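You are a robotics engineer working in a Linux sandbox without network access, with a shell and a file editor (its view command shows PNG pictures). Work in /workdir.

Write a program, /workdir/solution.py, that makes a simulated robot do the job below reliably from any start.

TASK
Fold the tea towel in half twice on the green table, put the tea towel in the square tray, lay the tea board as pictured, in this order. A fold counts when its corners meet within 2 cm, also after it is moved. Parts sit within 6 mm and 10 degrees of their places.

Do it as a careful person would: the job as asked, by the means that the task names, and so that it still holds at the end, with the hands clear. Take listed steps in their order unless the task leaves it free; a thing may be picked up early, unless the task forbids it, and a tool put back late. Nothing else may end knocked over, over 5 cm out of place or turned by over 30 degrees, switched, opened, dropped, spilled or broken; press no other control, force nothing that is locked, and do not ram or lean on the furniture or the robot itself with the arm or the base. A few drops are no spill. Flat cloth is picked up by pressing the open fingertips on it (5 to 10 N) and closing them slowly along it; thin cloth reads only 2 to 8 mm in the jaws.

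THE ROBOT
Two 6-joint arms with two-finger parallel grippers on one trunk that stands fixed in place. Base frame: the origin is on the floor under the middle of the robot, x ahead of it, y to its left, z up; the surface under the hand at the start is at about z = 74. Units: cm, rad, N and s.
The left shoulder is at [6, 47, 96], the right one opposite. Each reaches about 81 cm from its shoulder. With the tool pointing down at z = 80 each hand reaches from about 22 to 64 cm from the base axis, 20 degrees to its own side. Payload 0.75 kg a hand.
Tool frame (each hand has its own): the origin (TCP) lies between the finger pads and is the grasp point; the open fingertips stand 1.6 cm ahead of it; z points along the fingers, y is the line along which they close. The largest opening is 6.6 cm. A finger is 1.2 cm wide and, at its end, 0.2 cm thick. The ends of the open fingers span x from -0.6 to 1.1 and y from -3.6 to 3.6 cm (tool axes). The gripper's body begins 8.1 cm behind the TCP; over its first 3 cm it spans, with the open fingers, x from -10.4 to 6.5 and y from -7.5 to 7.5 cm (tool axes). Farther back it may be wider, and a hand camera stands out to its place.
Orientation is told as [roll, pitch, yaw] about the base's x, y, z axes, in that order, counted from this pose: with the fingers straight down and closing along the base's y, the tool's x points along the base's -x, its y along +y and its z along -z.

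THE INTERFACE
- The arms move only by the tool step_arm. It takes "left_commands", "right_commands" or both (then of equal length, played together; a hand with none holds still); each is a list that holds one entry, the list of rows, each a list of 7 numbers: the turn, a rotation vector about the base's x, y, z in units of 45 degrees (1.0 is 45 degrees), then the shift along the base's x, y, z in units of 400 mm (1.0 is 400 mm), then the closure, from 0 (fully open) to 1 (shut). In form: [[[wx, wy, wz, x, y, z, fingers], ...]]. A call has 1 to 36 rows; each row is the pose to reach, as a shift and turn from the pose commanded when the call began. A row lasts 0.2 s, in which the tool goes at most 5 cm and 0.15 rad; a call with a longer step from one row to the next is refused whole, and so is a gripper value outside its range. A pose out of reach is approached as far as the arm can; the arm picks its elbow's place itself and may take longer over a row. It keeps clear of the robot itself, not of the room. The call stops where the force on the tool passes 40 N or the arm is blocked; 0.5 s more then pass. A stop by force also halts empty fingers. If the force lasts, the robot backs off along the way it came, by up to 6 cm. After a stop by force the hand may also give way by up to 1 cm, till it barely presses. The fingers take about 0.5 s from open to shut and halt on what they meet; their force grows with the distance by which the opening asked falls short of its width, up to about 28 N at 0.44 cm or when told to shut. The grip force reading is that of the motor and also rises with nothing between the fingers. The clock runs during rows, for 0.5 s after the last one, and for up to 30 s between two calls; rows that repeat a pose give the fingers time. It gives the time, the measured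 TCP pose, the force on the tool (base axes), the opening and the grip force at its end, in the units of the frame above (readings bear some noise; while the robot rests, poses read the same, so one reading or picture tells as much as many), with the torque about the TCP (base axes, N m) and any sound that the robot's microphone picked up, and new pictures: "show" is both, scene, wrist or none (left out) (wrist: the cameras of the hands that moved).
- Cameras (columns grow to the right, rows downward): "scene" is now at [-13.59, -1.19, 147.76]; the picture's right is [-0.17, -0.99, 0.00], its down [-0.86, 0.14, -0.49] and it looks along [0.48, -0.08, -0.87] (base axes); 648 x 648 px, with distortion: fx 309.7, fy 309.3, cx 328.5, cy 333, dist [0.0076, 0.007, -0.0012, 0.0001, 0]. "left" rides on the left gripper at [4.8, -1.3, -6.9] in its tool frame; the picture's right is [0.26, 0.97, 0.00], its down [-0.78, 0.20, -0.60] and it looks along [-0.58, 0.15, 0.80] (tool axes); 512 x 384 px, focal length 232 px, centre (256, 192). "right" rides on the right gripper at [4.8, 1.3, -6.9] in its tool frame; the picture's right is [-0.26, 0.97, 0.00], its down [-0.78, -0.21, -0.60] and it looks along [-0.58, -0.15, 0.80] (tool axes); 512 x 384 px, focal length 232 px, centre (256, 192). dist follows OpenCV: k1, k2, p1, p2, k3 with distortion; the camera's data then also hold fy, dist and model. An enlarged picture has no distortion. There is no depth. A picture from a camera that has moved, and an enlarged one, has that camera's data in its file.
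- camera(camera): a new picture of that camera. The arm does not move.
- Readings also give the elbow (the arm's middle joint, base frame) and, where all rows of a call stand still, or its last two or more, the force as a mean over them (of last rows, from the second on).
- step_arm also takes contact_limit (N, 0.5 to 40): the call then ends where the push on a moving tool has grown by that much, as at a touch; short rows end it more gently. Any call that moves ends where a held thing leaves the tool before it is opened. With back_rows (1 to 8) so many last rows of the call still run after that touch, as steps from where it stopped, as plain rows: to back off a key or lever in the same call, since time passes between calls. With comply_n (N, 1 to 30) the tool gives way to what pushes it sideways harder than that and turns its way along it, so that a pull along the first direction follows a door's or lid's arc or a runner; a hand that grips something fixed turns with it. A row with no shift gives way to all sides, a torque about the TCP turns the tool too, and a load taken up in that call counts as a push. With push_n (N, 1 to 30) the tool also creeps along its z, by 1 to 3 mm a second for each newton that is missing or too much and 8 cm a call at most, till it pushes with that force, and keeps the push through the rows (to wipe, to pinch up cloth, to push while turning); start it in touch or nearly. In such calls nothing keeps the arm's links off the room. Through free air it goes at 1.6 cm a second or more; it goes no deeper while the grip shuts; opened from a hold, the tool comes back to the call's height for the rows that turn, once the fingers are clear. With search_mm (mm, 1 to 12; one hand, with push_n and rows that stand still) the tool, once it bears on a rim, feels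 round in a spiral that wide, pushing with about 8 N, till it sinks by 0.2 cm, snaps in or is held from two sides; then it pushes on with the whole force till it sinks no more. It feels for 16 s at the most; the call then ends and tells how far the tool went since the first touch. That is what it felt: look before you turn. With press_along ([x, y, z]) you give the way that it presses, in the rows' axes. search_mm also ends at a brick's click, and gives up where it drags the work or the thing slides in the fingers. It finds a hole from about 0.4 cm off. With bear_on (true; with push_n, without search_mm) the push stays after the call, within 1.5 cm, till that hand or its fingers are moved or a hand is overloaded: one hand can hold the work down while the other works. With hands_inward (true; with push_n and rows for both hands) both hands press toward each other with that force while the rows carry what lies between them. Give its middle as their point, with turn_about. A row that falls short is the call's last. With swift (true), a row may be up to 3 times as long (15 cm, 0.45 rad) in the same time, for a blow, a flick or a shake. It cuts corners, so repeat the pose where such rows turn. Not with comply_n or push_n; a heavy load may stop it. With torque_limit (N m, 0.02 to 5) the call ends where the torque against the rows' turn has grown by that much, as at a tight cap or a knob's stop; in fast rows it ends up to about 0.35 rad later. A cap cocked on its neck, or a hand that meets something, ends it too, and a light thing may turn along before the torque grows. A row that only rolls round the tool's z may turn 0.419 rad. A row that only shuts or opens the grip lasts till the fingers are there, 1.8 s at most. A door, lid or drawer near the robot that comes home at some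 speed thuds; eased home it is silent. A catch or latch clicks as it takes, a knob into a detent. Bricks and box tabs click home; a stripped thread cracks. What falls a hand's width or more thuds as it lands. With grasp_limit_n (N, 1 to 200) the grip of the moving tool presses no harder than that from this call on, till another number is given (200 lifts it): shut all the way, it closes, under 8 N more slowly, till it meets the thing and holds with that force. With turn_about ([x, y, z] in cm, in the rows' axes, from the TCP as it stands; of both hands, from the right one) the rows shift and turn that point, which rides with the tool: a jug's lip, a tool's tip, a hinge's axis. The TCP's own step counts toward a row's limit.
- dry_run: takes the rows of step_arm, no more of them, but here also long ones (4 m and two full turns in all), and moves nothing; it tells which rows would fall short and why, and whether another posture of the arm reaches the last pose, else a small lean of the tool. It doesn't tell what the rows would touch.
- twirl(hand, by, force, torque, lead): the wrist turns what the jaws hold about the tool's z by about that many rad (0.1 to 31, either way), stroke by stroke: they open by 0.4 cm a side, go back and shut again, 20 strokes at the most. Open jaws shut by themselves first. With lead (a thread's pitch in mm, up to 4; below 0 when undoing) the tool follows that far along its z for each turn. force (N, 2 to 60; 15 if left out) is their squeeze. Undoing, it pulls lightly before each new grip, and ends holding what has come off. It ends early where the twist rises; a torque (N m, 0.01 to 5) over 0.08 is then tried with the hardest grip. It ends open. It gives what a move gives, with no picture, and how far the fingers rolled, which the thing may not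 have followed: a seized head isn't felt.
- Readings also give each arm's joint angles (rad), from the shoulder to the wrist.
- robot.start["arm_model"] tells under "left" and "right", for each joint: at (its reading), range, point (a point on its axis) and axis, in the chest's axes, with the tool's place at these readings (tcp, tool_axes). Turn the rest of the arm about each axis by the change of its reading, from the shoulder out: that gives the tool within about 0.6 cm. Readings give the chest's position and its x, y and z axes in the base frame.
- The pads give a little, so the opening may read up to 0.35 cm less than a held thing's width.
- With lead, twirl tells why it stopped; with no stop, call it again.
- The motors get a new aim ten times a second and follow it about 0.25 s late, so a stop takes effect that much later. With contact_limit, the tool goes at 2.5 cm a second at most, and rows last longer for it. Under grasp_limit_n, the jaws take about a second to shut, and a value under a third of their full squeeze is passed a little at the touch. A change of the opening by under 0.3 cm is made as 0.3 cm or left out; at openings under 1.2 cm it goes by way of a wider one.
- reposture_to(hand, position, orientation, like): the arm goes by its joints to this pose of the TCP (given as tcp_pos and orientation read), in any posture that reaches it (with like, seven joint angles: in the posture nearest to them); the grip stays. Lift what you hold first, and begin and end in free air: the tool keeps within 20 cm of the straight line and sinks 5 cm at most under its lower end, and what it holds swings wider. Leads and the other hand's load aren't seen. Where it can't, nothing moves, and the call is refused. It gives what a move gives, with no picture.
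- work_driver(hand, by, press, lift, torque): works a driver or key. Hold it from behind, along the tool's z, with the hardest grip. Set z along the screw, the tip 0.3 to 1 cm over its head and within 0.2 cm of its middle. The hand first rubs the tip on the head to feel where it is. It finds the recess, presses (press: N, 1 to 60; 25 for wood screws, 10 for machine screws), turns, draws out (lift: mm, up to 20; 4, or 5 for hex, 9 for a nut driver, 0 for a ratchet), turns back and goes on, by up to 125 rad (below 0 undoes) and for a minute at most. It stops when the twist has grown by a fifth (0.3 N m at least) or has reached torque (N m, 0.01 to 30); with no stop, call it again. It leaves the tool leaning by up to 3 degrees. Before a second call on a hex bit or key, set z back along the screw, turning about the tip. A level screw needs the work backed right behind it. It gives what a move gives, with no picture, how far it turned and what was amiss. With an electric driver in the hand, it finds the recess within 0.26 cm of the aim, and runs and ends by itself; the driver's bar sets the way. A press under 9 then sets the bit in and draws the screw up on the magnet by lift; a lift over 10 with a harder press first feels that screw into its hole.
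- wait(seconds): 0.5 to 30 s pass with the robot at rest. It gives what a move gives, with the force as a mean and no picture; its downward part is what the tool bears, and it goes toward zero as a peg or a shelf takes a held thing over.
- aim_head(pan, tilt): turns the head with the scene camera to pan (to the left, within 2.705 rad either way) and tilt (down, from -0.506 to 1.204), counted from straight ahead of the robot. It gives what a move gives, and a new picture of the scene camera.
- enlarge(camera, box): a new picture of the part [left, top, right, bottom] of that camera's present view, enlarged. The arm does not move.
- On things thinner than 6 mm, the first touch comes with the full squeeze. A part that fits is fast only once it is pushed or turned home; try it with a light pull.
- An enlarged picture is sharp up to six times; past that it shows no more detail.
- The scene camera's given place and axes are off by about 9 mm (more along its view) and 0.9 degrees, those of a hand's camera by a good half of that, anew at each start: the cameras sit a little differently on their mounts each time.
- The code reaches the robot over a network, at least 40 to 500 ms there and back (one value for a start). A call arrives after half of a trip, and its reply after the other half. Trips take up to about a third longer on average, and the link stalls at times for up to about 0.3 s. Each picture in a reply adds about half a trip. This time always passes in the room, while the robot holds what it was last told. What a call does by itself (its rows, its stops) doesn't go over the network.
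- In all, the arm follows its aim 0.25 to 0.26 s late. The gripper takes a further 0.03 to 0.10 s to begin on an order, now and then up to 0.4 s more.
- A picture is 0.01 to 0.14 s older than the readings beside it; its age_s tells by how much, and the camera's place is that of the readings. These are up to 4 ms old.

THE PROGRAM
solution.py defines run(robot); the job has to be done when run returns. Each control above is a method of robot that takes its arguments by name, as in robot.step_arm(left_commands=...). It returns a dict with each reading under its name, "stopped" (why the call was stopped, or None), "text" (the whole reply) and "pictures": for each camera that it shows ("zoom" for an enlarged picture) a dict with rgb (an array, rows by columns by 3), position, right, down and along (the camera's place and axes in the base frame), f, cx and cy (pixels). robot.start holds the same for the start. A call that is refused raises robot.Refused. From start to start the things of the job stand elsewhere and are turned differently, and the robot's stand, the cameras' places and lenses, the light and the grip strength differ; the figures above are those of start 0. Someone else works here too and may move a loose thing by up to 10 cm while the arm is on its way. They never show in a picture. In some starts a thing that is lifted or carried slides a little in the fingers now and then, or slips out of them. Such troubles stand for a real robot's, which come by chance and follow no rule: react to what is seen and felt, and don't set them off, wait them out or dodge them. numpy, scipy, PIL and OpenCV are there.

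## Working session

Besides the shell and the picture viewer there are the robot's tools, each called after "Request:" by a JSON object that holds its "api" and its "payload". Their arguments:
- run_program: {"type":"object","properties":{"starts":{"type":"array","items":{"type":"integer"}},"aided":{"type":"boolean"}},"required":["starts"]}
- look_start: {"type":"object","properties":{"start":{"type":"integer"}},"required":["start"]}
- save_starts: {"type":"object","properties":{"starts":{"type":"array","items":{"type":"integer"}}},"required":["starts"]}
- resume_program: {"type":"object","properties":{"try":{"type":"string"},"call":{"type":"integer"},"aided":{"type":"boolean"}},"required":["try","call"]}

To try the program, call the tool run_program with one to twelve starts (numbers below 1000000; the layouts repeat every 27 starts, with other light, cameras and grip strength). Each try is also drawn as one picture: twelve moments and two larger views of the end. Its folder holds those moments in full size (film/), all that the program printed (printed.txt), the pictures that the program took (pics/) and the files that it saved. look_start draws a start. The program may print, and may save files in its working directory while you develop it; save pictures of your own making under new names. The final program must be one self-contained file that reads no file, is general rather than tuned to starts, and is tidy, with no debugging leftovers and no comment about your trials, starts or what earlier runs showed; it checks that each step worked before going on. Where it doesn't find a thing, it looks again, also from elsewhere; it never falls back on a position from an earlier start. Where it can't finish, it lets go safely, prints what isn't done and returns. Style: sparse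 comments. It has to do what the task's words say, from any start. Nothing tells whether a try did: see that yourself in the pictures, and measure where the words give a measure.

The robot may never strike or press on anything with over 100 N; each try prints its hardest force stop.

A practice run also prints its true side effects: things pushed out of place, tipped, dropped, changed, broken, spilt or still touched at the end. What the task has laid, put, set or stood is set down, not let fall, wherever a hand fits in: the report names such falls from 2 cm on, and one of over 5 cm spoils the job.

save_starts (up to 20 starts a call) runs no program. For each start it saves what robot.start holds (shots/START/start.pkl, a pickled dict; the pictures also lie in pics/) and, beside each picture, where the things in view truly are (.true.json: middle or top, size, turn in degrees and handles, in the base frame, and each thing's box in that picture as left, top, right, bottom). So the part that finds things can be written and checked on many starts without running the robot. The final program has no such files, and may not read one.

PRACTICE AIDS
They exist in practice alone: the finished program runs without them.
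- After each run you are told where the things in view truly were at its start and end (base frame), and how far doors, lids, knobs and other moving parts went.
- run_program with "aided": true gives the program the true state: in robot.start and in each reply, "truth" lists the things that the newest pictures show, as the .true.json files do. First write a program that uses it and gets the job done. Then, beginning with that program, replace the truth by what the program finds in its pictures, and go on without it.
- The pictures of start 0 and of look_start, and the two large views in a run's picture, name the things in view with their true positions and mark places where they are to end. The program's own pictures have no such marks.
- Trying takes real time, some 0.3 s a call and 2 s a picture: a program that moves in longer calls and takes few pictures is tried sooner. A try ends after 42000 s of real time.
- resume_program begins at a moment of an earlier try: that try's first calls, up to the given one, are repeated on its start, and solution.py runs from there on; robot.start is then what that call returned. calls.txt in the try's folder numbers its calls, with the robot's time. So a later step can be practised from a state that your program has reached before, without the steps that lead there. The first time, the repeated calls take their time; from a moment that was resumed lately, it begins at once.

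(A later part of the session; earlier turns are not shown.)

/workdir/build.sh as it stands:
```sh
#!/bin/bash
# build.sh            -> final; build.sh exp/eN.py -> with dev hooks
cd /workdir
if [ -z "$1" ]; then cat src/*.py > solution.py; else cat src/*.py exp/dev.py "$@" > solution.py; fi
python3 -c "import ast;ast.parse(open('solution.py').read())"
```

```bash
cd /workdir && cat src/e_porter.py src/f_hands.py src/i_main.py
```

```text
# ---------------------------------------------------------------- planning grasps and ways

LEANS = np.radians([0, 10, 20, 30, 38, 45, 50, 55, 60])
YAWS = np.radians(np.arange(0, 360, 10))


@cache
def gripper_points(opening):
    """Points on the gripper's hull in tool axes, each with how far it lies behind the fingertips."""
    points = [[x, side * (opening / 2 + y), TIP - back] for back in (0, 0.7, 1.4, 2.2, 3.5, 5, 6.5, 8) for side in (1, -1)
              for x in (-0.6 - 0.1 * back, 0, 0.6 + 0.22 * back) for y in (0, 0.3 + 0.33 * back)]
    points += [[x, y, -6.4] for x in (3.0, 6.5) for y in (-2.5, 0, 2.5)]
    points += [[x, y, z] for x in (-3.5, 0, 3.5) for y in (-7.5, -5.2, 5.2, 7.5) for z in (-8.1, -12)]
    points += [[x, y, z] for z, back in ((-8.1, -10.4), (-10.7, -10.4), (-13.3, -12.3), (-16, -12.3))
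               for x in np.linspace(back, 6.5, 8) for y in (-3.3, 0, 3.3)]
    points += [[x, y, z] for x in (-5, 0, 5) for y in (-4, 0, 4) for z in (-19, -22.5)]
    return np.array(points), np.minimum(TIP - np.array(points)[:, 2], 9)


class Room:
    """Tells how far the gripper stays from a map of heights."""

    def __init__(self, heights):
        self.levels = TABLE + np.r_[np.arange(0, 10, 0.25), 20]
        self.gaps = np.stack([MAP.distance_to(heights > level + 0.01) for level in self.levels]) - MAP.step / 2

    def spare(self, position, axes, opening):
        points, back = gripper_points(opening)
        points = position + points @ axes.T
        level = np.searchsorted(self.levels, points[:, 2] + 0.05 - 0.1 * back) - 1
        gaps = self.gaps[(np.maximum(level, 0), *MAP.index(points))]
        return np.where((level < 0) & (back > 2), -1, gaps - 0.08 * back).min()


def grasp_pose(thing, lean, yaw):
    kind, axes = thing.kind, tool(yaw, lean, yaw)
    height = kind.grip + (0.1 if kind is POT else 0.3) * np.sin(lean)
    return thing.foot + height * UP + (kind.depth - TIP) * axes[:, 2], axes


def grasp_costs(hand, thing, room):
    """What each grasp costs, by lean and by yaw from the thing's own; infinite if blocked or out of reach."""
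    costs = np.full((len(LEANS), len(YAWS)), np.inf)
    distance = norm((thing.foot - SHOULDER[hand])[:2])
    off = np.abs(wrap(thing.yaw + YAWS - bearing(hand, thing.foot)))
    for row, lean in enumerate(LEANS):
        near_enough = np.hypot(distance - 22 * np.sin(lean) * np.cos(off), 20 * np.sin(lean) * np.sin(off)) < 60
        for column in np.flatnonzero(near_enough & (off < (1.5 if row and distance > 40 else 2.7))):
            position, axes = grasp_pose(thing, lean, thing.yaw + YAWS[column])
            spare = room.spare(position, axes, thing.kind.jaws())
            effort = strain(hand, position, axes) if spare > 0.1 else 1
            if effort < 1:
                costs[row, column] = 1.5 * effort ** 2 + 3 * max(0, 1 - spare) + 0.15 * off[column]
    return costs + LEANS[:, None] * (1.5 if thing.kind in (CUP, INFUSER, LID) else 2.5)


@dataclass
class Plan:
    cost: float
    hand: str
    lean: float
    taking: float   # the hand's yaw from the thing's own, where it is taken and where it is set down
    setting: float


def best_plan(kind, taking, setting):
    """Join the grasp costs of both hands at two places. The pot keeps its yaw in the hand."""
    plans = []
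    for hand in HANDS:
        if kind is POT:
            total = taking[hand] + setting[hand]
            row, first = np.unravel_index(np.argmin(total), total.shape)
            last = first
        else:
            total = taking[hand].min(1) + setting[hand].min(1)
            row = np.argmin(total)
            first, last = np.argmin(taking[hand][row]), np.argmin(setting[hand][row])
        plans.append(Plan(total.min(), hand, LEANS[row], YAWS[first], YAWS[last]))
    return min(plans, key=lambda plan: plan.cost)


def shortest_way(cost, start, end):
    """The cheapest way over the map, smoothed, in steps of about 1 cm."""
    cost = cost[::2, ::2]
    node = np.arange(cost.size).reshape(cost.shape)
    pairs = [(node[:-1], node[1:]), (node[:, :-1], node[:, 1:]), (node[:-1, :-1], node[1:, 1:]),
             (node[:-1, 1:], node[1:, :-1])]
    a, b = (np.concatenate([pair[k].ravel() for pair in pairs]) for k in (0, 1))
    xy = MAP.xy[::2, ::2].reshape(-1, 2)
    graph = coo_matrix((norm(xy[a] - xy[b]) * (cost.flat[a] + cost.flat[b]), (a, b)), shape=(cost.size,) * 2)
    first, last = (np.argmin(norm(xy - point[:2])) for point in (start, end))
    onward = dijkstra(graph, directed=False, indices=last, return_predecessors=True)[1]
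    nodes = [first]
    while nodes[-1] != last:
        nodes.append(onward[nodes[-1]])
    way = np.vstack([start[:2], xy[nodes][1:-1], end[:2]])
    straight = np.linspace(way[0], way[-1], len(way))
    way[1:-1] = (straight + ndimage.gaussian_filter1d(way - straight, 1.5, axis=0))[1:-1]
    return way


def carry_route(scene, thing, place, plan):
    """Waypoints that keep a held thing low, round what stands in the way where that is possible."""
    hand, kind = plan.hand, thing.kind
    heights = scene.heights([thing], towel=6.5).astype(np.float32)
    tall = heights > TABLE + 20
    heights[tall] = TABLE
    radius = norm(MAP.xy - SHOULDER[hand][:2])
    ends = [norm((end.foot - SHOULDER[hand])[:2]) for end in (thing, place)]
    awkward = np.maximum(radius - max(*ends, 55), 0) + np.maximum(min(*ends, 27 + 20 * np.sin(plan.lean)) - radius, 0)
    rise = cv2.dilate(heights, disc((kind.span + 2.4) / MAP.step)) - TABLE
    awkward += 3 * np.maximum(13 - MAP.distance_to(tall), 0) + 2 * ~shrunk(scene.ground, 6)
    way = shortest_way(1 + 0.3 * rise ** 2 + 5 * awkward, thing.foot, place.foot)
    offs = [wrap(end.yaw + yaw - bearing(hand, end.foot)) for end, yaw in ((thing, plan.taking), (place, plan.setting))]
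    count = int(max(len(way) / 3.2, abs(offs[1] - offs[0]) / 0.1)) + 2
    way = np.stack([np.interp(np.linspace(0, len(way) - 1, count), np.arange(len(way)), v) for v in way.T], 1)
    padded = cv2.dilate(heights, disc(1.2 / MAP.step))
    body = np.vstack([at(radius * CIRCLE[::4], 0.0) for radius in np.arange(0.1, kind.radius + 0.2, 0.7)])
    poses, needs = [], []
    for xy, off in zip(way, np.linspace(*offs, count)):
        yaw = bearing(hand, xy) + off
        position, axes = grasp_pose(Thing(kind, at(xy, 0.0)), plan.lean, yaw)
        points = [at(xy, 0.0) + body, position + gripper_points(kind.width)[0] @ axes.T]
        for limb in POT_LIMBS if kind is POT else ():
            points.append(at(xy + limb[:, :1] * heading(yaw - plan.taking), limb[:, 1] - 0.8))
        points = np.vstack(points)
        poses.append((position, axes))
        needs.append(np.max(padded[MAP.index(points)] - points[:, 2]) + 1.7)
    needs = ndimage.maximum_filter1d(needs, 3)
    needs = np.max([need - 2.5 * np.abs(np.arange(count) - k) for k, need in enumerate(needs)], 0)
    return [(position + need * UP, axes, None) for (position, axes), need in zip(poses, needs)]


# ---------------------------------------------------------------- moving the tea things

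CRUISE = TABLE + 13.5
LOOK_BACK = 6.5


def other(hand):
    return HANDS[1 - HANDS.index(hand)]


def sits(thing, place):
    """Whether a thing stands in its place, and level: the rims of one that leans do not show well."""
    return thing.proof > 0.68 and norm(thing.foot - place.foot) < 0.42 and abs(wrap(thing.yaw - place.yaw)) < 0.125


class Porter:
    """Picks up the tea things and sets them down."""

    def __init__(self, rig, scene):
        self.rig, self.scene = rig, scene
        self.lost = {kind: np.zeros((len(LEANS), 1)) for kind in KINDS}

    def options(self, thing, place, room=None):
        """Grasp costs for a thing as if it stood at a place."""
        under = [laid for laid in self.scene.laid if norm((laid.foot - place.foot)[:2]) < 1.5]
        room = room or Room(self.scene.heights([thing, *under]))
        return {hand: grasp_costs(hand, place, room) + self.lost[thing.kind] for hand in HANDS}

    def free_spots(self, thing, cost, count):
        """The best places for a thing on the bare table, by a map of costs."""
        span = thing.kind.span
        gap = MAP.distance_to(self.scene.heights([thing]) > TABLE) - span
        cost = cost + 4 * np.maximum(2.6 - gap, 0) ** 2
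        cost[(gap < 1.4) | (MAP.distance_to(~self.scene.ground) < thing.kind.radius + 2.8)] = np.inf
        for _ in range(count):
            if cost.min() == np.inf:
                return
            xy = MAP.peak(-cost)
            yield Thing(thing.kind, at(xy, TABLE), thing.yaw)
            cost[norm(MAP.xy - xy) < 3.5] = np.inf

    def stepping_stones(self, thing, taking, setting):
        """Stops on the table on the way to a place, each with the cost of the whole way and the plan to get there."""
        room = Room(self.scene.heights([thing]))
        takers = [hand for hand in HANDS if np.isfinite(taking[hand]).any()]
        if not takers:
            return
        far = [np.min([norm(MAP.xy - SHOULDER[hand][:2]) for hand in hands], 0) for hands in (takers, ["right"])]
        cost = sum(np.abs(np.clip(reach, 40, 54) - reach) for reach in far) + 0.05 * norm(MAP.xy - thing.foot[:2])
        for spot in self.free_spots(thing, cost, 10):
            there = self.options(thing, spot, room)
            for steps in range(0, len(YAWS), 2) if thing.kind is POT else [0]:
                turned = {hand: np.roll(costs, -steps, 1) for hand, costs in there.items()}
                first, second = best_plan(thing.kind, taking, turned), best_plan(thing.kind, turned, setting)
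                stop = Thing(thing.kind, spot.foot, spot.yaw + YAWS[steps])
                yield first.cost + second.cost + 0.03 * norm(spot.foot - thing.foot) + 1.0, stop, first

    def workable(self, thing, place, plan):
        return plan.cost < np.inf and all(strain(plan.hand, position, axes) < 1.1
                                          for position, axes, _ in carry_route(self.scene, thing, place, plan))

    def next_leg(self, thing, place):
        """Where a thing goes next on its way to a place, and by which plan; None if there is no way."""
        taking, setting = self.options(thing, thing), self.options(thing, place)
        direct = best_plan(thing.kind, taking, setting)
        if direct.cost < 3.5 and self.workable(thing, place, direct):
            return place, direct
        legs = [(direct.cost, place, direct), *self.stepping_stones(thing, taking, setting)]
        for cost, stop, plan in sorted(legs, key=lambda leg: leg[0])[:60]:
            if cost < np.inf and self.workable(thing, stop, plan):
                return stop, plan
        return None

    def fly(self, hand, position, axes, opening):
        """Bring an empty hand to a pose from above, with the other hand out of the way."""
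        rig = self.rig
        if norm(rig.position(other(hand)) - PARK[other(hand)]) > 5:
            rig.park([other(hand)])
        here, top = rig.position(hand), max(CRUISE, position[2] + 1.5)
        way = [(at(here, top), None, None)] if here[2] < top - 1 else []
        rig.move({hand: way + [(at(position, top), axes, opening), (position, None, None)]})

    def observe(self, hand, thing):
        """A thing as the hand's camera sees it near where it should be, or None."""
        kind = thing.kind
        view = self.rig.look(hand, thing.foot + kind.rims[0][1] * UP, kind.span + 1.5)
        foot, proof = fit_rims(view, kind, thing.foot, 1.2)
        return replace(thing, foot=foot, proof=proof) if proof > 0.55 else None

    def approach(self, hand, position, axes, back, entry, tolerance):
        """Come to a pose against the direction back, lined up before the last stretch, the entry."""
        rig = self.rig
        for attempt in range(3):
            for gap in (1.3, 0.7, 0.3):
                if rig.go(hand, position + (entry + gap) * back, axes, rows=2, speed=2.0):
                    return False
                error = rig.position(hand) - position - (entry + gap) * back
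                lined_up = norm(np.cross(error, back)) < tolerance * (1 + attempt / 2 + (gap < 0.5) / 2)
                if lined_up and gap < 1 and abs(error @ back) < 0.25:
                    break
            if lined_up:
                break
            rig.go(hand, position + (entry + 2.2) * back, axes)
        else:
            return False
        for gap in (entry / 2, 0.0) if entry > 2 else (0.0,):
            if rig.go(hand, position + gap * back, axes, rows=2, speed=0.7):
                return False
        if (rig.position(hand) - position) @ back > 0.15:
            rig.go(hand, position, axes)
        return abs((rig.position(hand) - position) @ back) < 0.45

    def let_go(self, hand, kind):
        position, axes = self.rig.pose(hand)
        self.rig.move({hand: [(None, None, kind.jaws(0.6))] * 2 + [
            (position - 2 * axes[:, 2], None, None), (position - LOOK_BACK * axes[:, 2], None, kind.jaws())]}, rows=2)

    def holds(self, hand, kind):
        return -0.75 < self.rig.opening(hand) - kind.width < (0.9 if kind is POT else 0.45)

    def take(self, thing, plan):
        rig, hand, kind = self.rig, plan.hand, thing.kind
        yaw = thing.yaw + plan.taking
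        position, axes = grasp_pose(thing, plan.lean, yaw)
        self.fly(hand, position - LOOK_BACK * axes[:, 2], axes, kind.jaws())
        seen = self.observe(hand, thing)
        if seen is None:
            return False
        thing.foot = seen.foot
        position, axes = grasp_pose(thing, plan.lean, yaw)
        entry = kind.height - kind.grip + kind.depth + kind.radius * np.sin(plan.lean) / 2
        if self.approach(hand, position, axes, -axes[:, 2], entry, 0.2):
            rig.move({hand: [(None, None, kind.width + 1.5 if kind is POT else 0.0)] * 2}, grasp_limit_n=20)
            if self.holds(hand, kind):
                return True
        self.lost[kind][LEANS == plan.lean] += 0.7
        self.let_go(hand, kind)
        return False

    def in_hand(self, hand, kind, foot):
        """Where a held thing's foot really is, given where it should be."""
        view = self.rig.look(hand, foot + kind.rims[0][1] * UP, kind.rims[0][0] + 1.0)
        seen, proof = fit_rims(view, kind, foot, 0.7)
        return seen if proof > 0.4 else foot

    def travel(self, hand, kind, route):
        """Follow a route with a thing in the hand, on from where a stop comes; tells whether the thing got through."""
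        for _ in range(3):
            stopped = self.rig.move({hand: route[:1] + route}, speed=3.4)
            if not stopped or not self.holds(hand, kind):
                break
            route = route[np.argmin([norm(position - self.rig.position(hand)) for position, _, _ in route]):]
        return not stopped and self.holds(hand, kind)

    def set_down(self, hand, place, axes, offset):
        """Lower a held thing into its place; on the board its seat in the fingers is looked at first."""
        rig, kind = self.rig, place.kind
        seated = place.foot[2] > TABLE
        entry, drop = kind.sink * seated, 0.6 * (kind is INFUSER and seated)
        for attempt in range(3):
            if attempt:
                rig.go(hand, place.foot + (entry + 2.2) * UP - axes @ offset, axes)
            if seated:
                position, held = rig.pose(hand)
                offset = held.T @ (self.in_hand(hand, kind, position + held @ offset) - position)
            if self.approach(hand, place.foot + drop * UP - axes @ offset, axes, UP, entry - drop, 0.12 if seated else 0.6):
                return True
            if not self.holds(hand, kind):
                break
        return False

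    def carry(self, thing, place, plan):
        """Take a thing to a place. Tells whether it was seen there in the end; the scene is kept up to date."""
        rig, hand, kind = self.rig, plan.hand, thing.kind
        if not self.take(thing, plan):
            return False
        position, axes = rig.pose(hand)
        offset = axes.T @ (thing.foot - position) * [1, 0, 1]
        route = carry_route(self.scene, thing, place, plan)
        goal, axes = grasp_pose(place, plan.lean, place.yaw + plan.setting)
        hover = goal + (kind.sink * (place.foot[2] > TABLE) + 2.2) * UP
        route += [(at(hover, max(hover[2] + 0.8, route[-1][0][2])), None, None), (hover, None, None)]
        arrived = self.travel(hand, kind, route)
        if not (arrived and self.set_down(hand, place, axes, offset)):
            self.lost[kind][LEANS == plan.lean] += 0.7
            if self.holds(hand, kind):
                foot = rig.position(hand) + rig.axes(hand) @ offset
                floor = place.foot[2] if arrived else self.scene.floor(foot)
                rig.go(hand, rig.position(hand) - (foot[2] - floor) * UP, speed=0.5, contact_limit=12)
        self.let_go(hand, kind)
        seen = self.observe(hand, place) if arrived else None
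        if seen is not None:
            thing.foot, thing.proof = seen.foot, seen.proof
            if kind is POT:
                rig.park()
                view = rig.look("scene", thing.foot + 3 * UP, 11)
                thing.yaw = pot_yaw(view, fit_rims(view, POT, thing.foot, 0.6)[0])
        return seen is not None

    def bring(self, thing, place):
        """Carry a thing to a place, by stops on the table if need be."""
        for _ in range(4):
            leg = self.next_leg(thing, place)
            if leg is None or not self.carry(thing, *leg):
                return False
            if leg[0] is place:
                return True
        return False

    def ease(self, thing):
        return min(costs.min() for costs in self.options(thing, thing).values())

    def set_aside(self, thing, keep_out):
        """Move a thing to a free spot of the table outside an area."""
        taking, room = self.options(thing, thing), Room(self.scene.heights([thing]))
        takers = [hand for hand in HANDS if np.isfinite(taking[hand]).any()]
        if not takers:
            return False
        reach = np.min([norm(MAP.xy - SHOULDER[hand][:2]) for hand in takers], 0)
        margin = MAP.distance_to(keep_out) - thing.kind.span
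        cost = np.abs(np.clip(reach, 28, 56) - reach) + 0.05 * norm(MAP.xy - thing.foot[:2]) + np.maximum(4 - margin, 0)
        legs = []
        for rank, spot in enumerate(self.free_spots(thing, np.where(margin > 0.5, cost, np.inf), 10)):
            plan = best_plan(thing.kind, taking, self.options(thing, spot, room))
            legs.append((plan.cost + 0.3 * rank, spot, plan))
        for _, spot, plan in sorted(legs, key=lambda leg: leg[0]):
            if self.workable(thing, spot, plan):
                return self.carry(thing, spot, plan)
        return False

    def make_way(self, thing):
        """Move the nearest neighbour that can be taken away from a thing that cannot."""
        for neighbour in sorted(self.scene.loose, key=lambda near: norm(near.foot - thing.foot))[1:4]:
            if self.ease(neighbour) < np.inf:
                return self.set_aside(neighbour, norm(MAP.xy - thing.foot[:2]) < 13)
        return False

    def standing_in(self, area):
        gap = MAP.distance_to(area)
        return [thing for thing in self.scene.loose if gap[MAP.index(thing.foot)] < thing.kind.span - 0.3]

    def clear(self, area):
        """Take the tea things off an area of the table."""
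        for _ in range(16):
            inside = self.standing_in(area)
            if not inside:
                return
            thing = min(inside, key=self.ease)
            if self.ease(thing) < np.inf:
                self.set_aside(thing, area)
            elif not self.make_way(thing):
                return
            self.scene.survey()

    def search(self):
        """Look over the table with the hands' cameras for things that the head does not see."""
        for hand, side in (("right", -1), ("left", 1)):
            for x, y in ((30, 22), (30, 52), (48, 50), (48, 20), (36, 0)):
                if not any(self.scene.missing(kind) for kind in KINDS):
                    return
                position = np.array([x, side * y, TABLE + 27])
                self.fly(hand, position, facing(position, at([x + 18, side * y], TABLE), 0.65, 0.0), JAW)
                view = self.rig.calibrated(hand, self.rig.raw_look(hand, position - 27 * UP, 60))
                self.scene.spot(view, [x - 5, side * y - 22], [x + 38, side * y + 22])

    def inspect(self, thing):
        """Look at a thing on the board from close by; tells whether it is still there."""
        top = thing.foot + thing.kind.height * UP
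        axes = reaching("right", top + 6 * UP, bearing("right", top))
        self.fly("right", top - (DECK + 10.5 - top[2]).clip(6.5, None) * axes[:, 2], axes, JAW)
        seen = self.observe("right", thing)
        if seen is None or norm(seen.foot - thing.foot) > 0.6:
            return False
        thing.foot = seen.foot
        return True

    def vacancy(self):
        """The next place to fill, in the leaflet's order, and the thing under it; None if the board is laid."""
        board = self.scene.board
        laid = {kind: [thing for thing in self.scene.laid if thing.kind is kind] for kind in KINDS}
        rings = sorted(at(on_board(board, STAND_RINGS), DECK), key=lambda ring: -norm(ring - SHOULDER["right"]))
        places = [(Thing(STAND, ring), None) for ring in rings]
        places += [(Thing(CUP, stand.foot + 0.8 * UP), stand) for stand in laid[STAND]]
        places += [(Thing(POT, at(on_board(board, POT_RING), DECK), board[2]), None)]
        places += [(Thing(INFUSER, pot.foot + 2.2 * UP), pot) for pot in laid[POT]]
        places += [(Thing(LID, infuser.foot + 2.85 * UP), infuser) for infuser in laid[INFUSER]]
        return next(((place, base) for place, base in places
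                     if all(norm(thing.foot - place.foot) > 1.5 for thing in laid[place.kind])), None)

    def review(self):
        """Look over the table, and from close by at what does not show where it was laid."""
        scene = self.scene
        scene.survey()
        for thing in list(scene.laid):
            if all(norm(above.foot[:2] - thing.foot[:2]) > 1.5 or above.foot[2] <= thing.foot[2] for above in scene.laid):
                foot, proof = fit_rims(scene.view, thing.kind, thing.foot, 0.8)
                if (proof < 0.45 or norm(foot - thing.foot) > 0.6) and not self.inspect(thing):
                    scene.laid.remove(thing)
                    scene.survey()

    def lay_board(self):
        """Fill place after place; what does not sit well goes back to the table and is laid anew."""
        scene = self.scene
        for _ in range(24):
            self.review()
            if not self.vacancy():
                return
            if not any(thing.kind is self.vacancy()[0].kind for thing in scene.loose):
                self.search()
            place, base = self.vacancy()
            choice = [(self.ease(thing) + 0.03 * norm(thing.foot - place.foot), thing)
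                      for thing in scene.loose if thing.kind is place.kind]
            cost, thing = min(choice, key=lambda entry: entry[0], default=(np.inf, None))
            if cost == np.inf:
                if thing is not None:
                    self.make_way(thing)
            elif self.bring(thing, place):
                if sits(thing, place):
                    scene.loose.remove(thing)
                    scene.laid.append(thing)
                elif self.set_aside(thing, within(scene.board, BOARD_SIZE, MAP.xy)) and base is not None:
                    self.inspect(base)
        raise Trouble(f"a {self.vacancy()[0].kind.name} could not be put in its place")


# ---------------------------------------------------------------- the job

HEAD_AIMS = ((-0.08, 0.87), (-0.2, 0.92), (0.03, 0.8))


def look_round(rig):
    """Calibrate on the tea board and map the table; where that fails, again with the head turned otherwise."""
    for pan, tilt in HEAD_AIMS:
        rig.park()
        rig.aim_head(pan, tilt)
        try:
            panorama = rig.raw_panorama()
            return Scene(rig, calibrate(rig, panorama), rig.calibrated("scene", panorama))
        except Trouble as trouble:
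            failure = trouble
    raise failure


def give_up(rig):
    """Lower whatever a hand still grips till it touches, and let go."""
    for hand in HANDS:
        if rig.closure[hand] == 1:
            rig.go(hand, at(rig.position(hand), TABLE + 2.5), contact_limit=15)
            rig.go(hand, opening=min(JAW, rig.opening(hand) + 2), rows=3)


def run(robot):
    rig = Rig(robot)
    undone = ["fold the towel twice and put it in the tray", "lay the tea board"]
    try:
        scene = look_round(rig)
        porter = Porter(rig, scene)
        for step in (Folder(rig, scene, porter).fold_and_stow, porter.lay_board):
            step()
            undone.pop(0)
    except (Trouble, robot.Refused) as trouble:
        print(f"Not done: {'; '.join(undone)} ({trouble}).")
        give_up(rig)
    rig.park()
```

```bash
cd /workdir && cat exp/dev.py exp/t3.py exp/e18.py exp/r19.py
```

```text
import pickle, time, sys
np.set_printoptions(linewidth=200,suppress=True,precision=2)
_log=open('log.txt','w'); _t0=time.time()
def log(*a): print(*a,file=_log,flush=True)
class Spy:
    def __init__(s,robot): s._r=robot; s.start=robot.start; s.Refused=robot.Refused; s.n=0; s.truth={}; s.t=0; s._note(robot.start)
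    def _note(s,r):
        s.t=r.get('time_s',s.t)
        if r.get('truth'):
            s.things=r['truth']; s.truth.update({t['name']:t for t in r['truth']})
    def __getattr__(s,k):
        f=getattr(s._r,k)
        def g(**kw):
            r=f(**kw); s.n+=1; s._note(r)
            if r.get('stopped'): log('   [call',s.n,'stopped]',r['stopped'][:90])
            return r
        return g
def say(rig,h,tag=''):
    l=rig.reading; p,R=rig.pose(h)
    log(f'#{rig.robot.n} t={rig.robot.t} rt={time.time()-_t0:.0f}',tag,h,p,lean_and_yaw(h,p,R),'F',l[h+'_ft_force'],'open',l[h+'_opening'],l[h+'_grip_force'])
_adj=adjust
def adjust(rig,s,b):
    b,m=_adj(rig,s,b); log('adjust',b,[c[0][0] for c in s],m); return b,m
def dump_cal(rig,board,**kw):
    pickle.dump(dict(errors=rig.errors,head=rig.head_errors,board=board,mount=rig.mount,lens=rig.lens['scene'].__dict__,**kw),open('calib.pkl','wb'))
import functools, traceback
def trace(cls,*names):
    for name in names:
        def wrapit(f,name=name):
            @functools.wraps(f)
            def g(self,*a,**k):
                def sh(x):
                    if isinstance(x,Thing): return f'{x.kind.name}{x.foot}y{x.yaw:.2f}p{x.proof:.2f}'
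                    if isinstance(x,Kind): return x.name
                    if isinstance(x,Cloth): return ''
                    if isinstance(x,Plan): return f'<{x.hand} c{x.cost:.1f} l{np.degrees(x.lean):.0f} {np.degrees(x.taking):.0f}>{np.degrees(x.setting):.0f}>'
                    if isinstance(x,np.ndarray): return str(x) if x.size<9 else '.'
                    if isinstance(x,(tuple,list)): return '('+','.join(map(sh,x))+')'
                    if callable(x): return 'f'
                    if isinstance(x,float): return f'{x:.2f}'
                    return str(x)[:60]
                rb=self.rig.robot; pre=' '.join(map(sh,a)); n0=rb.n
                r=f(self,*a,**k)
                log(f'#{n0}-{rb.n} t={rb.t} rt={time.time()-_t0:.0f} {name} {pre} -> {sh(r)}')
                return r
            return g
        setattr(cls,name,wrapit(getattr(cls,name)))
def begin(robot):
    robot=Spy(robot); rig=Rig(robot); rig.park(); rig.aim_head(-0.08,0.87); pano=rig.raw_panorama(); board=calibrate(rig,pano)
    scene=Scene(rig,board,rig.calibrated('scene',pano)); dump_cal(rig,board,pano=pano.__dict__)
    log('scene',board,scene.tray,[(t.kind.name,t.foot[:2],round(t.proof,2)) for t in scene.loose])
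    b=robot.truth.get('bamboo tea board'); robot.gauge=np.array(b['centre'][:2])-board[:2] if b else np.zeros(2); log('gauge',robot.gauge)
    return robot,rig,scene
KN={'cup stand':'cup stand','cup':'celadon cup','pot':'small clay pot','infuser':'steel infuser','lid':'clay lid'}
def true_of(rig,scene,kind,foot):
    T=[t for t in getattr(rig.robot,'things',[]) if t['name']==KN[kind.name]]
    if not T: return None
    t=min(T,key=lambda t:norm(np.array(t['centre'][:2])-foot[:2]))
    return np.r_[np.array(t['centre'][:2])-rig.robot.gauge,t['foot_top_z'][0]],t.get('tilt')
def watch_porter():
    trace(Porter,'approach','take','carry','lay','set_aside','search')
    for name in ('observe','in_hand'):
        def w(f,name=name):
            def g(self,hand,a,*b):
                r=f(self,hand,a,*b); kind=a if b else a.kind; exp=b[0] if b else a.foot; got=r if b else (r.foot if r else None)
                t=true_of(self.rig,self.scene,kind,exp)
                log(f'   #{self.rig.robot.n} {name} {kind.name} exp',exp,'seen-exp',None if got is None else got-exp,'true-exp',t and t[0]-exp,'tilt',t and t[1],'' if b or not r else f'proof {r.proof:.2f} yaw {r.yaw:.2f}','open',self.rig.opening(hand))
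                return r
            return g
        setattr(Porter,name,w(getattr(Porter,name)))
    def wg(f):
        def g(self,hand,position=None,axes=None,opening=None,**k):
            r=f(self,hand,position,axes,opening,**k)
            if position is not None: log('      go',position,'err',self.position(hand)-position)
            return r
        return g
    Rig.go=wg(Rig.go)
def final_report(rig,scene):
    rig.park(); rig.look('scene',at(scene.board,TABLE),22); T=rig.robot.things
    b=[t for t in T if 'tea board' in t['name']][0]; B=np.array([*b['centre'][:2],np.radians(b['yaw'])])
    for t in T:
        if t['name'] in KN.values():
            p=(np.array(t['centre'][:2])-B[:2])@rz(B[2])[:2,:2]; R=np.vstack([POT_RING,STAND_RINGS]); d=(p-R)[np.argmin(norm(p-R))]
            log('FINAL',t['name'],d,'off %.2f'%norm(d),t['foot_top_z'],'tilt',t['tilt'],'yaw',t['yaw']-b['yaw'] if 'pot' in t['name'] else '')
def save_state(rig,scene,name='state',**kw):
    d=dict(rig={k:v for k,v in rig.__dict__.items() if k not in("robot","reading","lens","move")},lens={k:dict(rgb=v.rgb,f=v.f,centre=v.centre,position=v.position,axes=v.axes) for k,v in rig.lens.items()},
      scene={k:v for k,v in scene.__dict__.items() if k not in('rig','view','loose','laid')},loose=[(KINDS.index(t.kind),t.foot,t.yaw,t.proof) for t in scene.loose],laid=[(KINDS.index(t.kind),t.foot,t.yaw,t.proof) for t in scene.laid],gauge=rig.robot.gauge,n=rig.robot.n,**kw)
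    rig.reading=rig.robot.wait(seconds=0.5); d['n']=rig.robot.n
    pickle.dump(d,open(name+'.pkl','wb')); log('STATE',name,'call',rig.robot.n,'t',rig.robot.t)
def load_state(robot,path):
    d=pickle.load(open(path,'rb')); robot=Spy(robot); robot.n=d['n']; robot.gauge=d['gauge']
    rig=Rig.__new__(Rig); rig.__dict__.update(d['rig']); rig.robot=robot; rig.reading=robot.start; rig.lens={k:View(**v) for k,v in d['lens'].items()}
    scene=Scene.__new__(Scene); scene.__dict__.update(d['scene']); scene.rig=rig
    scene.loose,scene.laid=[[Thing(KINDS[k],f,y,p) for k,f,y,p in d[n]] for n in('loose','laid')]
    return robot,rig,scene
def towel_truth(rig):
    t=rig.robot.truth['tea towel']; return np.array(t['own_corners'])-at(rig.robot.gauge,0.)
def snap(rig,c,tag='',margin=21,z=TABLE,cam='scene'):
    v=rig.look(cam,at(c,z),margin); t=rig.robot.truth.get('tea towel',{})
    cv2.imwrite(f's{rig.robot.n:03d}_{tag}.png',v.rgb[...,::-1]); pickle.dump(dict(f=v.f,centre=v.centre,position=v.position,axes=v.axes,green=v.green,corners=towel_truth(rig)),open(f's{rig.robot.n:03d}_{tag}.pkl','wb'))
    log(f'#{rig.robot.n} t={rig.robot.t} rt={time.time()-_t0:.0f} SNAP {tag}',np.round(towel_truth(rig),1).tolist(),'open',t.get('lies_open'),'top',t.get('top_z'),'jaws',[rig.opening(h) for h in HANDS]); return v
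def fingers(rig,h):
    p,a=rig.pose(h); o=rig.opening(h)/2
    return np.round([p+a@(PAD+[0,s*o,0])-[0,0,TABLE] for s in (1,-1)],2).tolist()
def watch_folder(detail=False):
    trace(Folder,'fetch','unpinch','spread_by_one','stretch','trail','put_down','fold_once','fold_again','to_tray','lies_flat')
    def wrapm(name,after,before=None):
        f=getattr(Folder,name)
        def g(self,*a,**k):
            if before: before(self,*a)
            r=f(self,*a,**k); after(self,r,*a); return r
        setattr(Folder,name,g)
    def after_pinch(self,r,grips,*a):
        log(f'#{self.rig.robot.n} t={self.rig.robot.t} pinch',r,[(h,g.xy,round(np.degrees(g.yaw)),round(np.degrees(g.pitch)),'tip-aim',self.tips(h)-at(g.xy,TABLE),self.rig.opening(h)) for h,g in grips.items()])
    wrapm('pinch',after_pinch)
    def after_plan(self,r,cloth,*a): log('   plan',round(float(next(cloth.pairs())[0]),1),r and r[1:])
    wrapm('plan_spreading',after_plan)
    if detail:
        def mid(self): 
            hs=[h for h in HANDS if self.tips(h)[2]<TABLE+25] or HANDS; return np.mean([self.tips(h) for h in hs],0)
        def sn(self,tag): m=mid(self); snap(self.rig,m[:2],tag,13,max(TABLE,m[2]-6))
        def after_follow(self,r,steps):
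            log('      follow',r,[(h,self.tips(h)-[0,0,TABLE],'err',self.rig.position(h)-p[0]) for h,p in steps[-1].items()])
            if len(steps)>1: sn(self,'f')
        wrapm('follow',after_follow)
        wrapm('press',lambda self,r,grips,*a:log('      pressed',[(h,self.tips(h)-at(g.xy,TABLE)) for h,g in grips.items()]))
    def look(self,points,margin=3.0,floor=TABLE):
        rig=self.rig; view=rig.look("scene",at(points,floor),margin); t=rig.robot.truth.get('tea towel',{})
        n=f's{rig.robot.n:03d}'; cv2.imwrite(n+'.png',view.rgb[...,::-1]); tr=towel_truth(rig) if t else None
        pickle.dump(dict(f=view.f,centre=view.centre,position=view.position,axes=view.axes,green=view.green,corners=tr,floor=floor,ground=np.packbits(self.scene.ground),middle=(np.min(points,0)+np.max(points,0))/2,others=np.packbits(grown(self.scene.pixels_of_things(view),3))),open(n+'.pkl','wb'))
        log(f'#{rig.robot.n} t={rig.robot.t} rt={time.time()-_t0:.0f} SNAP',None if tr is None else np.round(tr-[0,0,TABLE],1).tolist(),'top',t.get('top_z'))
        return Cloth(view,(np.min(points,0)+np.max(points,0))/2,floor,grown(self.scene.pixels_of_things(view),3),self.scene.ground)
    Folder.look=look
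def flaws(cl,w,l):
    try: log('   flaws',cl.flaws(w,l),'corners',cl.corners.tolist() and np.round(cl.corners,1).tolist())
    except Trouble as e: log('   flaws',e)
def mism(rig):
    c=towel_truth(rig); return np.round(np.sort(cdist(c,c)[np.triu_indices(4,1)]),1).tolist()
def resume(robot,path,detail=True):
    d=pickle.load(open(path,'rb')); robot,rig,scene=load_state(robot,path); watch_folder(detail)
    F=Folder.__new__(Folder); F.rig,F.scene,F.porter=rig,scene,Porter(rig,scene); F.place=d['place']; F.home=F.place-2.3*AHEAD; F.zone=within(at(F.place,0.),FOLDING_SIZE,MAP.xy); F.map_room()
    return robot,rig,scene,F
import os
def rel(rig,out=AHEAD,order=None):
    c=towel_truth(rig); d=c[:,:2]-c[:,:2].mean(0); o=dict(zip('TABU',order))
    return ' '.join(f'{n}({d[o[n]]@out:.1f},{d[o[n]]@left_of(out):.1f},z{c[o[n],2]-TABLE:.1f})' for n in 'ATUB')+' top %.1f'%(rig.robot.truth['tea towel']['top_z']-TABLE)
def layers(c0,far):
    d=c0[:,:2]-c0[:,:2].mean(0); s=1 if far=='right' else -1
    return [int(np.argmax(d@(s*np.array(w)))) for w in ([1,1],[-1,1],[-1,-1],[1,-1])]
def strip_rel(rig,o):
    c=towel_truth(rig); return f'T-A {np.round(c[o[0]]-c[o[1]],1)[:2]} U-B {np.round(c[o[3]]-c[o[2]],1)[:2]}'
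def absl(rig,o):
    c=towel_truth(rig)[o]-[0,0,TABLE]; return ' '.join(f'{n}({p[0]:.1f},{p[1]:.1f},z{p[2]:.1f})' for n,p in zip('ATUB',c[[1,0,3,2]]))
def say2(*a): print(*a); log('>>>',*a)
class Enough(Exception): pass
def start_number(): return int(os.getcwd().split('start')[-1].split('/')[0].split('_')[0]) if 'start' in os.getcwd() else 0
def instrument(robot,rig,scene,F,limit=1e9,cycles=9,shots=True):
    prep=F.prepare; S=dict(k=0,phase=0,last=0,cycle=0,spin=0.)
    def prepare(area=False):
        cl=prep(area); S['k']+=1; save_state(rig,scene,f"st{robot.n+1:03d}",place=F.place,o=S.get('o'))
        log('   area %.2f'%(cl.area/TOWEL**2))
        return cl
    F.prepare=prepare
    def hook(name,f):
        g=getattr(F,name); setattr(F,name,lambda *a,**k:f(g,*a,**k))
    def carrying(g,c): r=g(c); S['spin']=r[2][1]; log('   carrying %.1f'%r[0],round(r[1].pitch,2),round(r[1].yaw,2),np.array(r[2][1:])); return r
    hook('plan_carrying',carrying)
    def turnplan(g,c):
        r=g(c)
        if S['phase']==2: log('   turning %.1f'%r[0],np.round(c,1).tolist())
        return r
    hook('plan_turning',turnplan)
    def halving(g,c,far): r=g(c,far); S.setdefault('fars',{})[far]=r[0]; S['far']=min(S['fars'],key=S['fars'].get); log('   halving',far,r[0],r[2]); return r
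    hook('plan_halving',halving)
    def slide(g,gr,s): log('   slide',[(h,x.xy,round(x.pitch,2),np.atleast_2d(s[h])[-1]) for h,x in gr.items()]); return g(gr,s)
    hook('slide',slide)
    def passes(g,*a):
        if robot.t>limit: raise Enough()
        return g(*a)
    hook('plan_spreading',passes)
    def spread(g):
        S['cycle']+=1
        if S['cycle']>cycles: raise Enough()
        k=S['k']; r=g(); say2('flat after',S['k']-k-1,'t',robot.t); return r
    hook('spread',spread)
    def shot(tag,wrists=''):
        if not shots: return
        hands=HANDS if S['phase']==2 else ['left']; tag=tag if S['phase']==2 else 't'+tag
        tp=[rig.position(h)+TIP*rig.axes(h)[:,2] for h in hands]; m=np.mean(tp,0); snap(rig,m[:2],tag,15,max(TABLE,m[2]-6))
        log('   @',tag,'jaws',*[rig.opening(h) for h in hands],'tips',*[np.round(p-[0,0,TABLE],1) for p in tp],absl(rig,S['o']))
        for h in hands:
            if h[0] in wrists: p=F.tips(h); snap(rig,p[:2],tag+h[0].upper(),6.5,p[2]+1.0,h)
    def phase(n):
        def f(g,*a,**k):
            S['phase']=S['last']=n
            if n==1: S['c0']=towel_truth(rig); S['fars']={}; log('   before',mism(rig))
            try: return g(*a,**k)
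            finally:
                S['phase']=0
                if n==1: S['o']=layers(S['c0'],S['far']); log('LAYERS',S['o'])
        return f
    hook('fold_once',phase(1)); hook('fold_again',phase(2)); hook('to_tray',phase(3))
    def stage(g,cl):
        r=g(cl); o=S['o']
        try: fl=cl.flaws(TOWEL/2,TOWEL/2); fl=f'{np.round(fl[0],1)} {fl[1]:.1f} {fl[2]:.1f} ev {cl.evenness():.2f} corners {np.round(cl.corners,1).tolist()}'
        except Trouble: fl='-'
        log('   @ stage',r,absl(rig,o),fl); m=mism(rig)
        say2(('','fold1','fold2','tray')[S['last']],'stage',r,*((m[1],strip_rel(rig,o)) if m[2]>20 else (m[-1],rel(rig,heading(S['spin']) if S['last']==3 else AHEAD,o))))
        return r
    hook('stage',stage)
    def clamp(g,*a):
        r=g(*a); say2('jaws',[rig.opening(h) for h in a[0]]) if not r else log('   jaws',[rig.opening(h) for h in a[0]]); shot('took','l'); return r
    hook('clamp',clamp)
    def enter(g,*a): r=g(*a); shot('in','lr'); return r
    hook('enter',enter)
    def follow(g,steps,**k):
        r=g(steps,**k)
        if S['phase']==2 and k.get('rows')==3: shot('rise','lr')
        if S['phase']==2 and k.get('rows')==4 or S['phase']==3 and k.get('speed')==1.8: shot('land')
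        return r
    hook('follow',follow)
    def pressed(g,grips,push):
        r=g(grips,push)
        if S['phase']>=2: log('      press',*[np.round(F.tips(h)-at(x.xy,x.floor),2) for h,x in grips.items()])
        if S['phase']==3 and 'left' in grips and shots: p=F.tips('left'); snap(rig,p[:2],'toutL',6.5,p[2]+1.0,'left')
        return r
    hook('press',pressed)
    def turning(g,grips,starts,corners):
        r=g(grips,starts,corners)
        if S['phase']==2 and rig.closure['left']==1: log('   @ aim',np.round(corners,2).tolist(),'starts',starts,'end',[np.round(p+TIP*a[:,2],2) for p,a in r[-1].values()])
        return r
    hook('turning',turning)
    return S
def watch_board():
    trace(Porter,'take','carry','set_aside','search','inspect','set_down','travel','make_way')
    for name in ('observe','in_hand'):
        def w(f,name=name):
            def g(self,hand,a,*b):
                r=f(self,hand,a,*b); kind=a if b else a.kind; exp=b[0] if b else a.foot; got=r if b else (r.foot if r else None)
                t=true_of(self.rig,self.scene,kind,exp)
                log(f'   #{self.rig.robot.n} {name} {kind.name} exp',exp,'seen-exp',None if got is None else got-exp,'true-exp',t and t[0]-exp,'tilt',t and t[1],'' if b or not r else f'proof {r.proof:.2f}','open',self.rig.opening(hand))
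                return r
            return g
        setattr(Porter,name,w(getattr(Porter,name)))
def whole(robot,limit,cycles,shots=True):
    robot,rig,scene=begin(robot); watch_folder(); watch_board(); trace(Folder,'smooth','comb','swivel','retrieve','rub','square_up')
    P=Porter(rig,scene); F=Folder(rig,scene,P); log('zone',F.place); instrument(robot,rig,scene,F,limit,cycles,shots)
    for step in (F.fold_and_stow,P.lay_board):
        try: step()
        except Enough: say2('enough'); rig.park()
        except Trouble as e: say2('trouble',e); give_up(rig)
        except Exception: log(traceback.format_exc()); print('crash'); give_up(rig)
    final_report(rig,scene)
STARTS=[34,37,38,40,42,43,45,46,47,49,31,66]
def run(robot):
    k=STARTS.index(start_number())
    V.update(lateral=0.4*(k%2),square=k//2%2,narrow=(4.9,4.5,4.9)[k%3],depth=(2.0,2.0,1.6)[k%3]); log(V)
    whole(robot,360,1)
```

```bash
cd /workdir && cat fake.py | head -80; echo ------; cat fz.py; ./build.sh exp/t3.py exp/e18.py exp/r19.py && python3 -m pyflakes solution.py 2>/dev/null | head
```

```text
from L import *
from plans import things
import time
KN={'cup stand':STAND,'celadon cup':CUP,'small clay pot':POT,'steel infuser':INFUSER,'clay lid':LID}
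def fake_scene(s):
    T=things(s); S=Scene.__new__(Scene); S.loose=[]; S.laid=[]; S.clutter=np.full(MAP.shape,TABLE)
    for t in T:
        n=t['name']; c=t.get('centre',t.get('top')); pl=np.array([c[0],c[1],np.radians(t.get('yaw',0))])
        if n in KN: S.loose.append(Thing(KN[n],at(c,TABLE),pl[2] if 'pot' in n else 0.))
        elif n=='basket': S.tray=pl
        elif 'tea board' in n: S.board=pl
        elif n=='green table': S.ground=within(pl,np.array(t['size'])+[0,2.5],MAP.xy); tab=c
        elif 'towel' in n:
            S.towel=fill_hull(np.zeros(MAP.shape,np.uint8),np.stack(MAP.index(np.array(t['corners']+t['own_corners'])),-1)[:,::-1])>0
    S.clutter[(MAP.xy[...,0]>tab[0]+14)&(MAP.xy[...,1]>tab[1]-44)&(MAP.xy[...,1]<tab[1]-2)]=TABLE+30
    S.clutter[(MAP.xy[...,1]>tab[1]+23)]=TABLE+2
    return S
def goals(b):
    G=[Thing(STAND,at(on_board(b,r),DECK)) for r in STAND_RINGS]; G.sort(key=lambda g:g.foot[1])
    G+=[Thing(CUP,g.foot+.8*UP) for g in G]; p=at(on_board(b,POT_RING),DECK)
    return G+[Thing(POT,p,b[2]),Thing(INFUSER,p+2.25*UP),Thing(LID,p+5.3*UP)]
if __name__=='__main__':
  for s in range(27):
    t0=time.time(); S=fake_scene(s); S.towel[:]=False; P=Porter(None,S); out=[]
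    for g in goals(S.board):
        c=[t for t in S.loose if t.kind is g.kind]
        if not c: out.append('MISSING'); continue
        t=min(c,key=lambda t:norm(t.foot-g.foot)); o=''
        for k in range(4):
            stop,pl=P.next_leg(t,g) or (None,None)
            if stop is None: o+='FAIL'; break
            r=carry_route(S,t,stop,pl); o+=f'{pl.hand[0]}{np.degrees(pl.lean):.0f}({pl.cost:.1f},h{max(x[0][2] for x in r)-grasp_pose(Thing(t.kind,at([0,0],TABLE)),pl.lean,0)[0][2]:.0f},s{max(strain(pl.hand,*x[:2]) for x in r):.1f})'; t.foot,t.yaw=stop.foot,stop.yaw
            if stop is g: break
        S.loose.remove(t); S.laid.append(t); out.append(g.kind.name[-3:]+':'+o)
    print(s,' '.join(out),round(time.time()-t0),flush=True)
------
from fake import *
import sys
ims=[]
def vis(S,area,tag,old):
    h=S.heights(); im=np.zeros(MAP.shape+(3,),np.uint8); im[S.ground]=(170,210,170); im[area]=(230,240,200); im[h>TABLE]=np.stack([np.clip(160-(h-TABLE)*25,0,255)]*3,-1)[h>TABLE]
    im=np.ascontiguousarray(im[::-1,::-1]); px=lambda p:(MAP.shape[1]-1-int(MAP.index(p)[1]),MAP.shape[0]-1-int(MAP.index(p)[0]))
    for t,o in old:
        if norm(t.foot-o)>1: cv2.line(im,px(o),px(t.foot),(255,0,0),1)
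    cv2.putText(im,tag,(4,16),0,.5,(255,255,255),1); return im
for s in range(27):
    t0=time.time(); S=fake_scene(s); P=Porter(None,S); S.survey=lambda:None; out=[]
    def carry(t,p,pl): out.append(f'{t.kind.name[-3:]}:{pl.hand[0]}{np.degrees(pl.lean):.0f}({pl.cost:.1f})'); t.foot=p.foot; return True
    P.carry=carry; old=[(t,t.foot.copy()) for t in S.loose]
    c=S.folding_place(); area=within(at(c,0.),FOLDING_SIZE,MAP.xy); P.clear(area)
    left=[t.kind.name for t in S.loose if MAP.distance_to(area)[MAP.index(t.foot)]<t.kind.span-.3]
    print(s,c,out,'LEFT' if left else '',left,round(time.time()-t0),flush=True); ims.append(vis(S,area,str(s),old))
ims.append(0*ims[0]); save('pics/a.png',np.vstack([np.hstack(ims[i:i+4]) for i in range(0,28,4)]))
```

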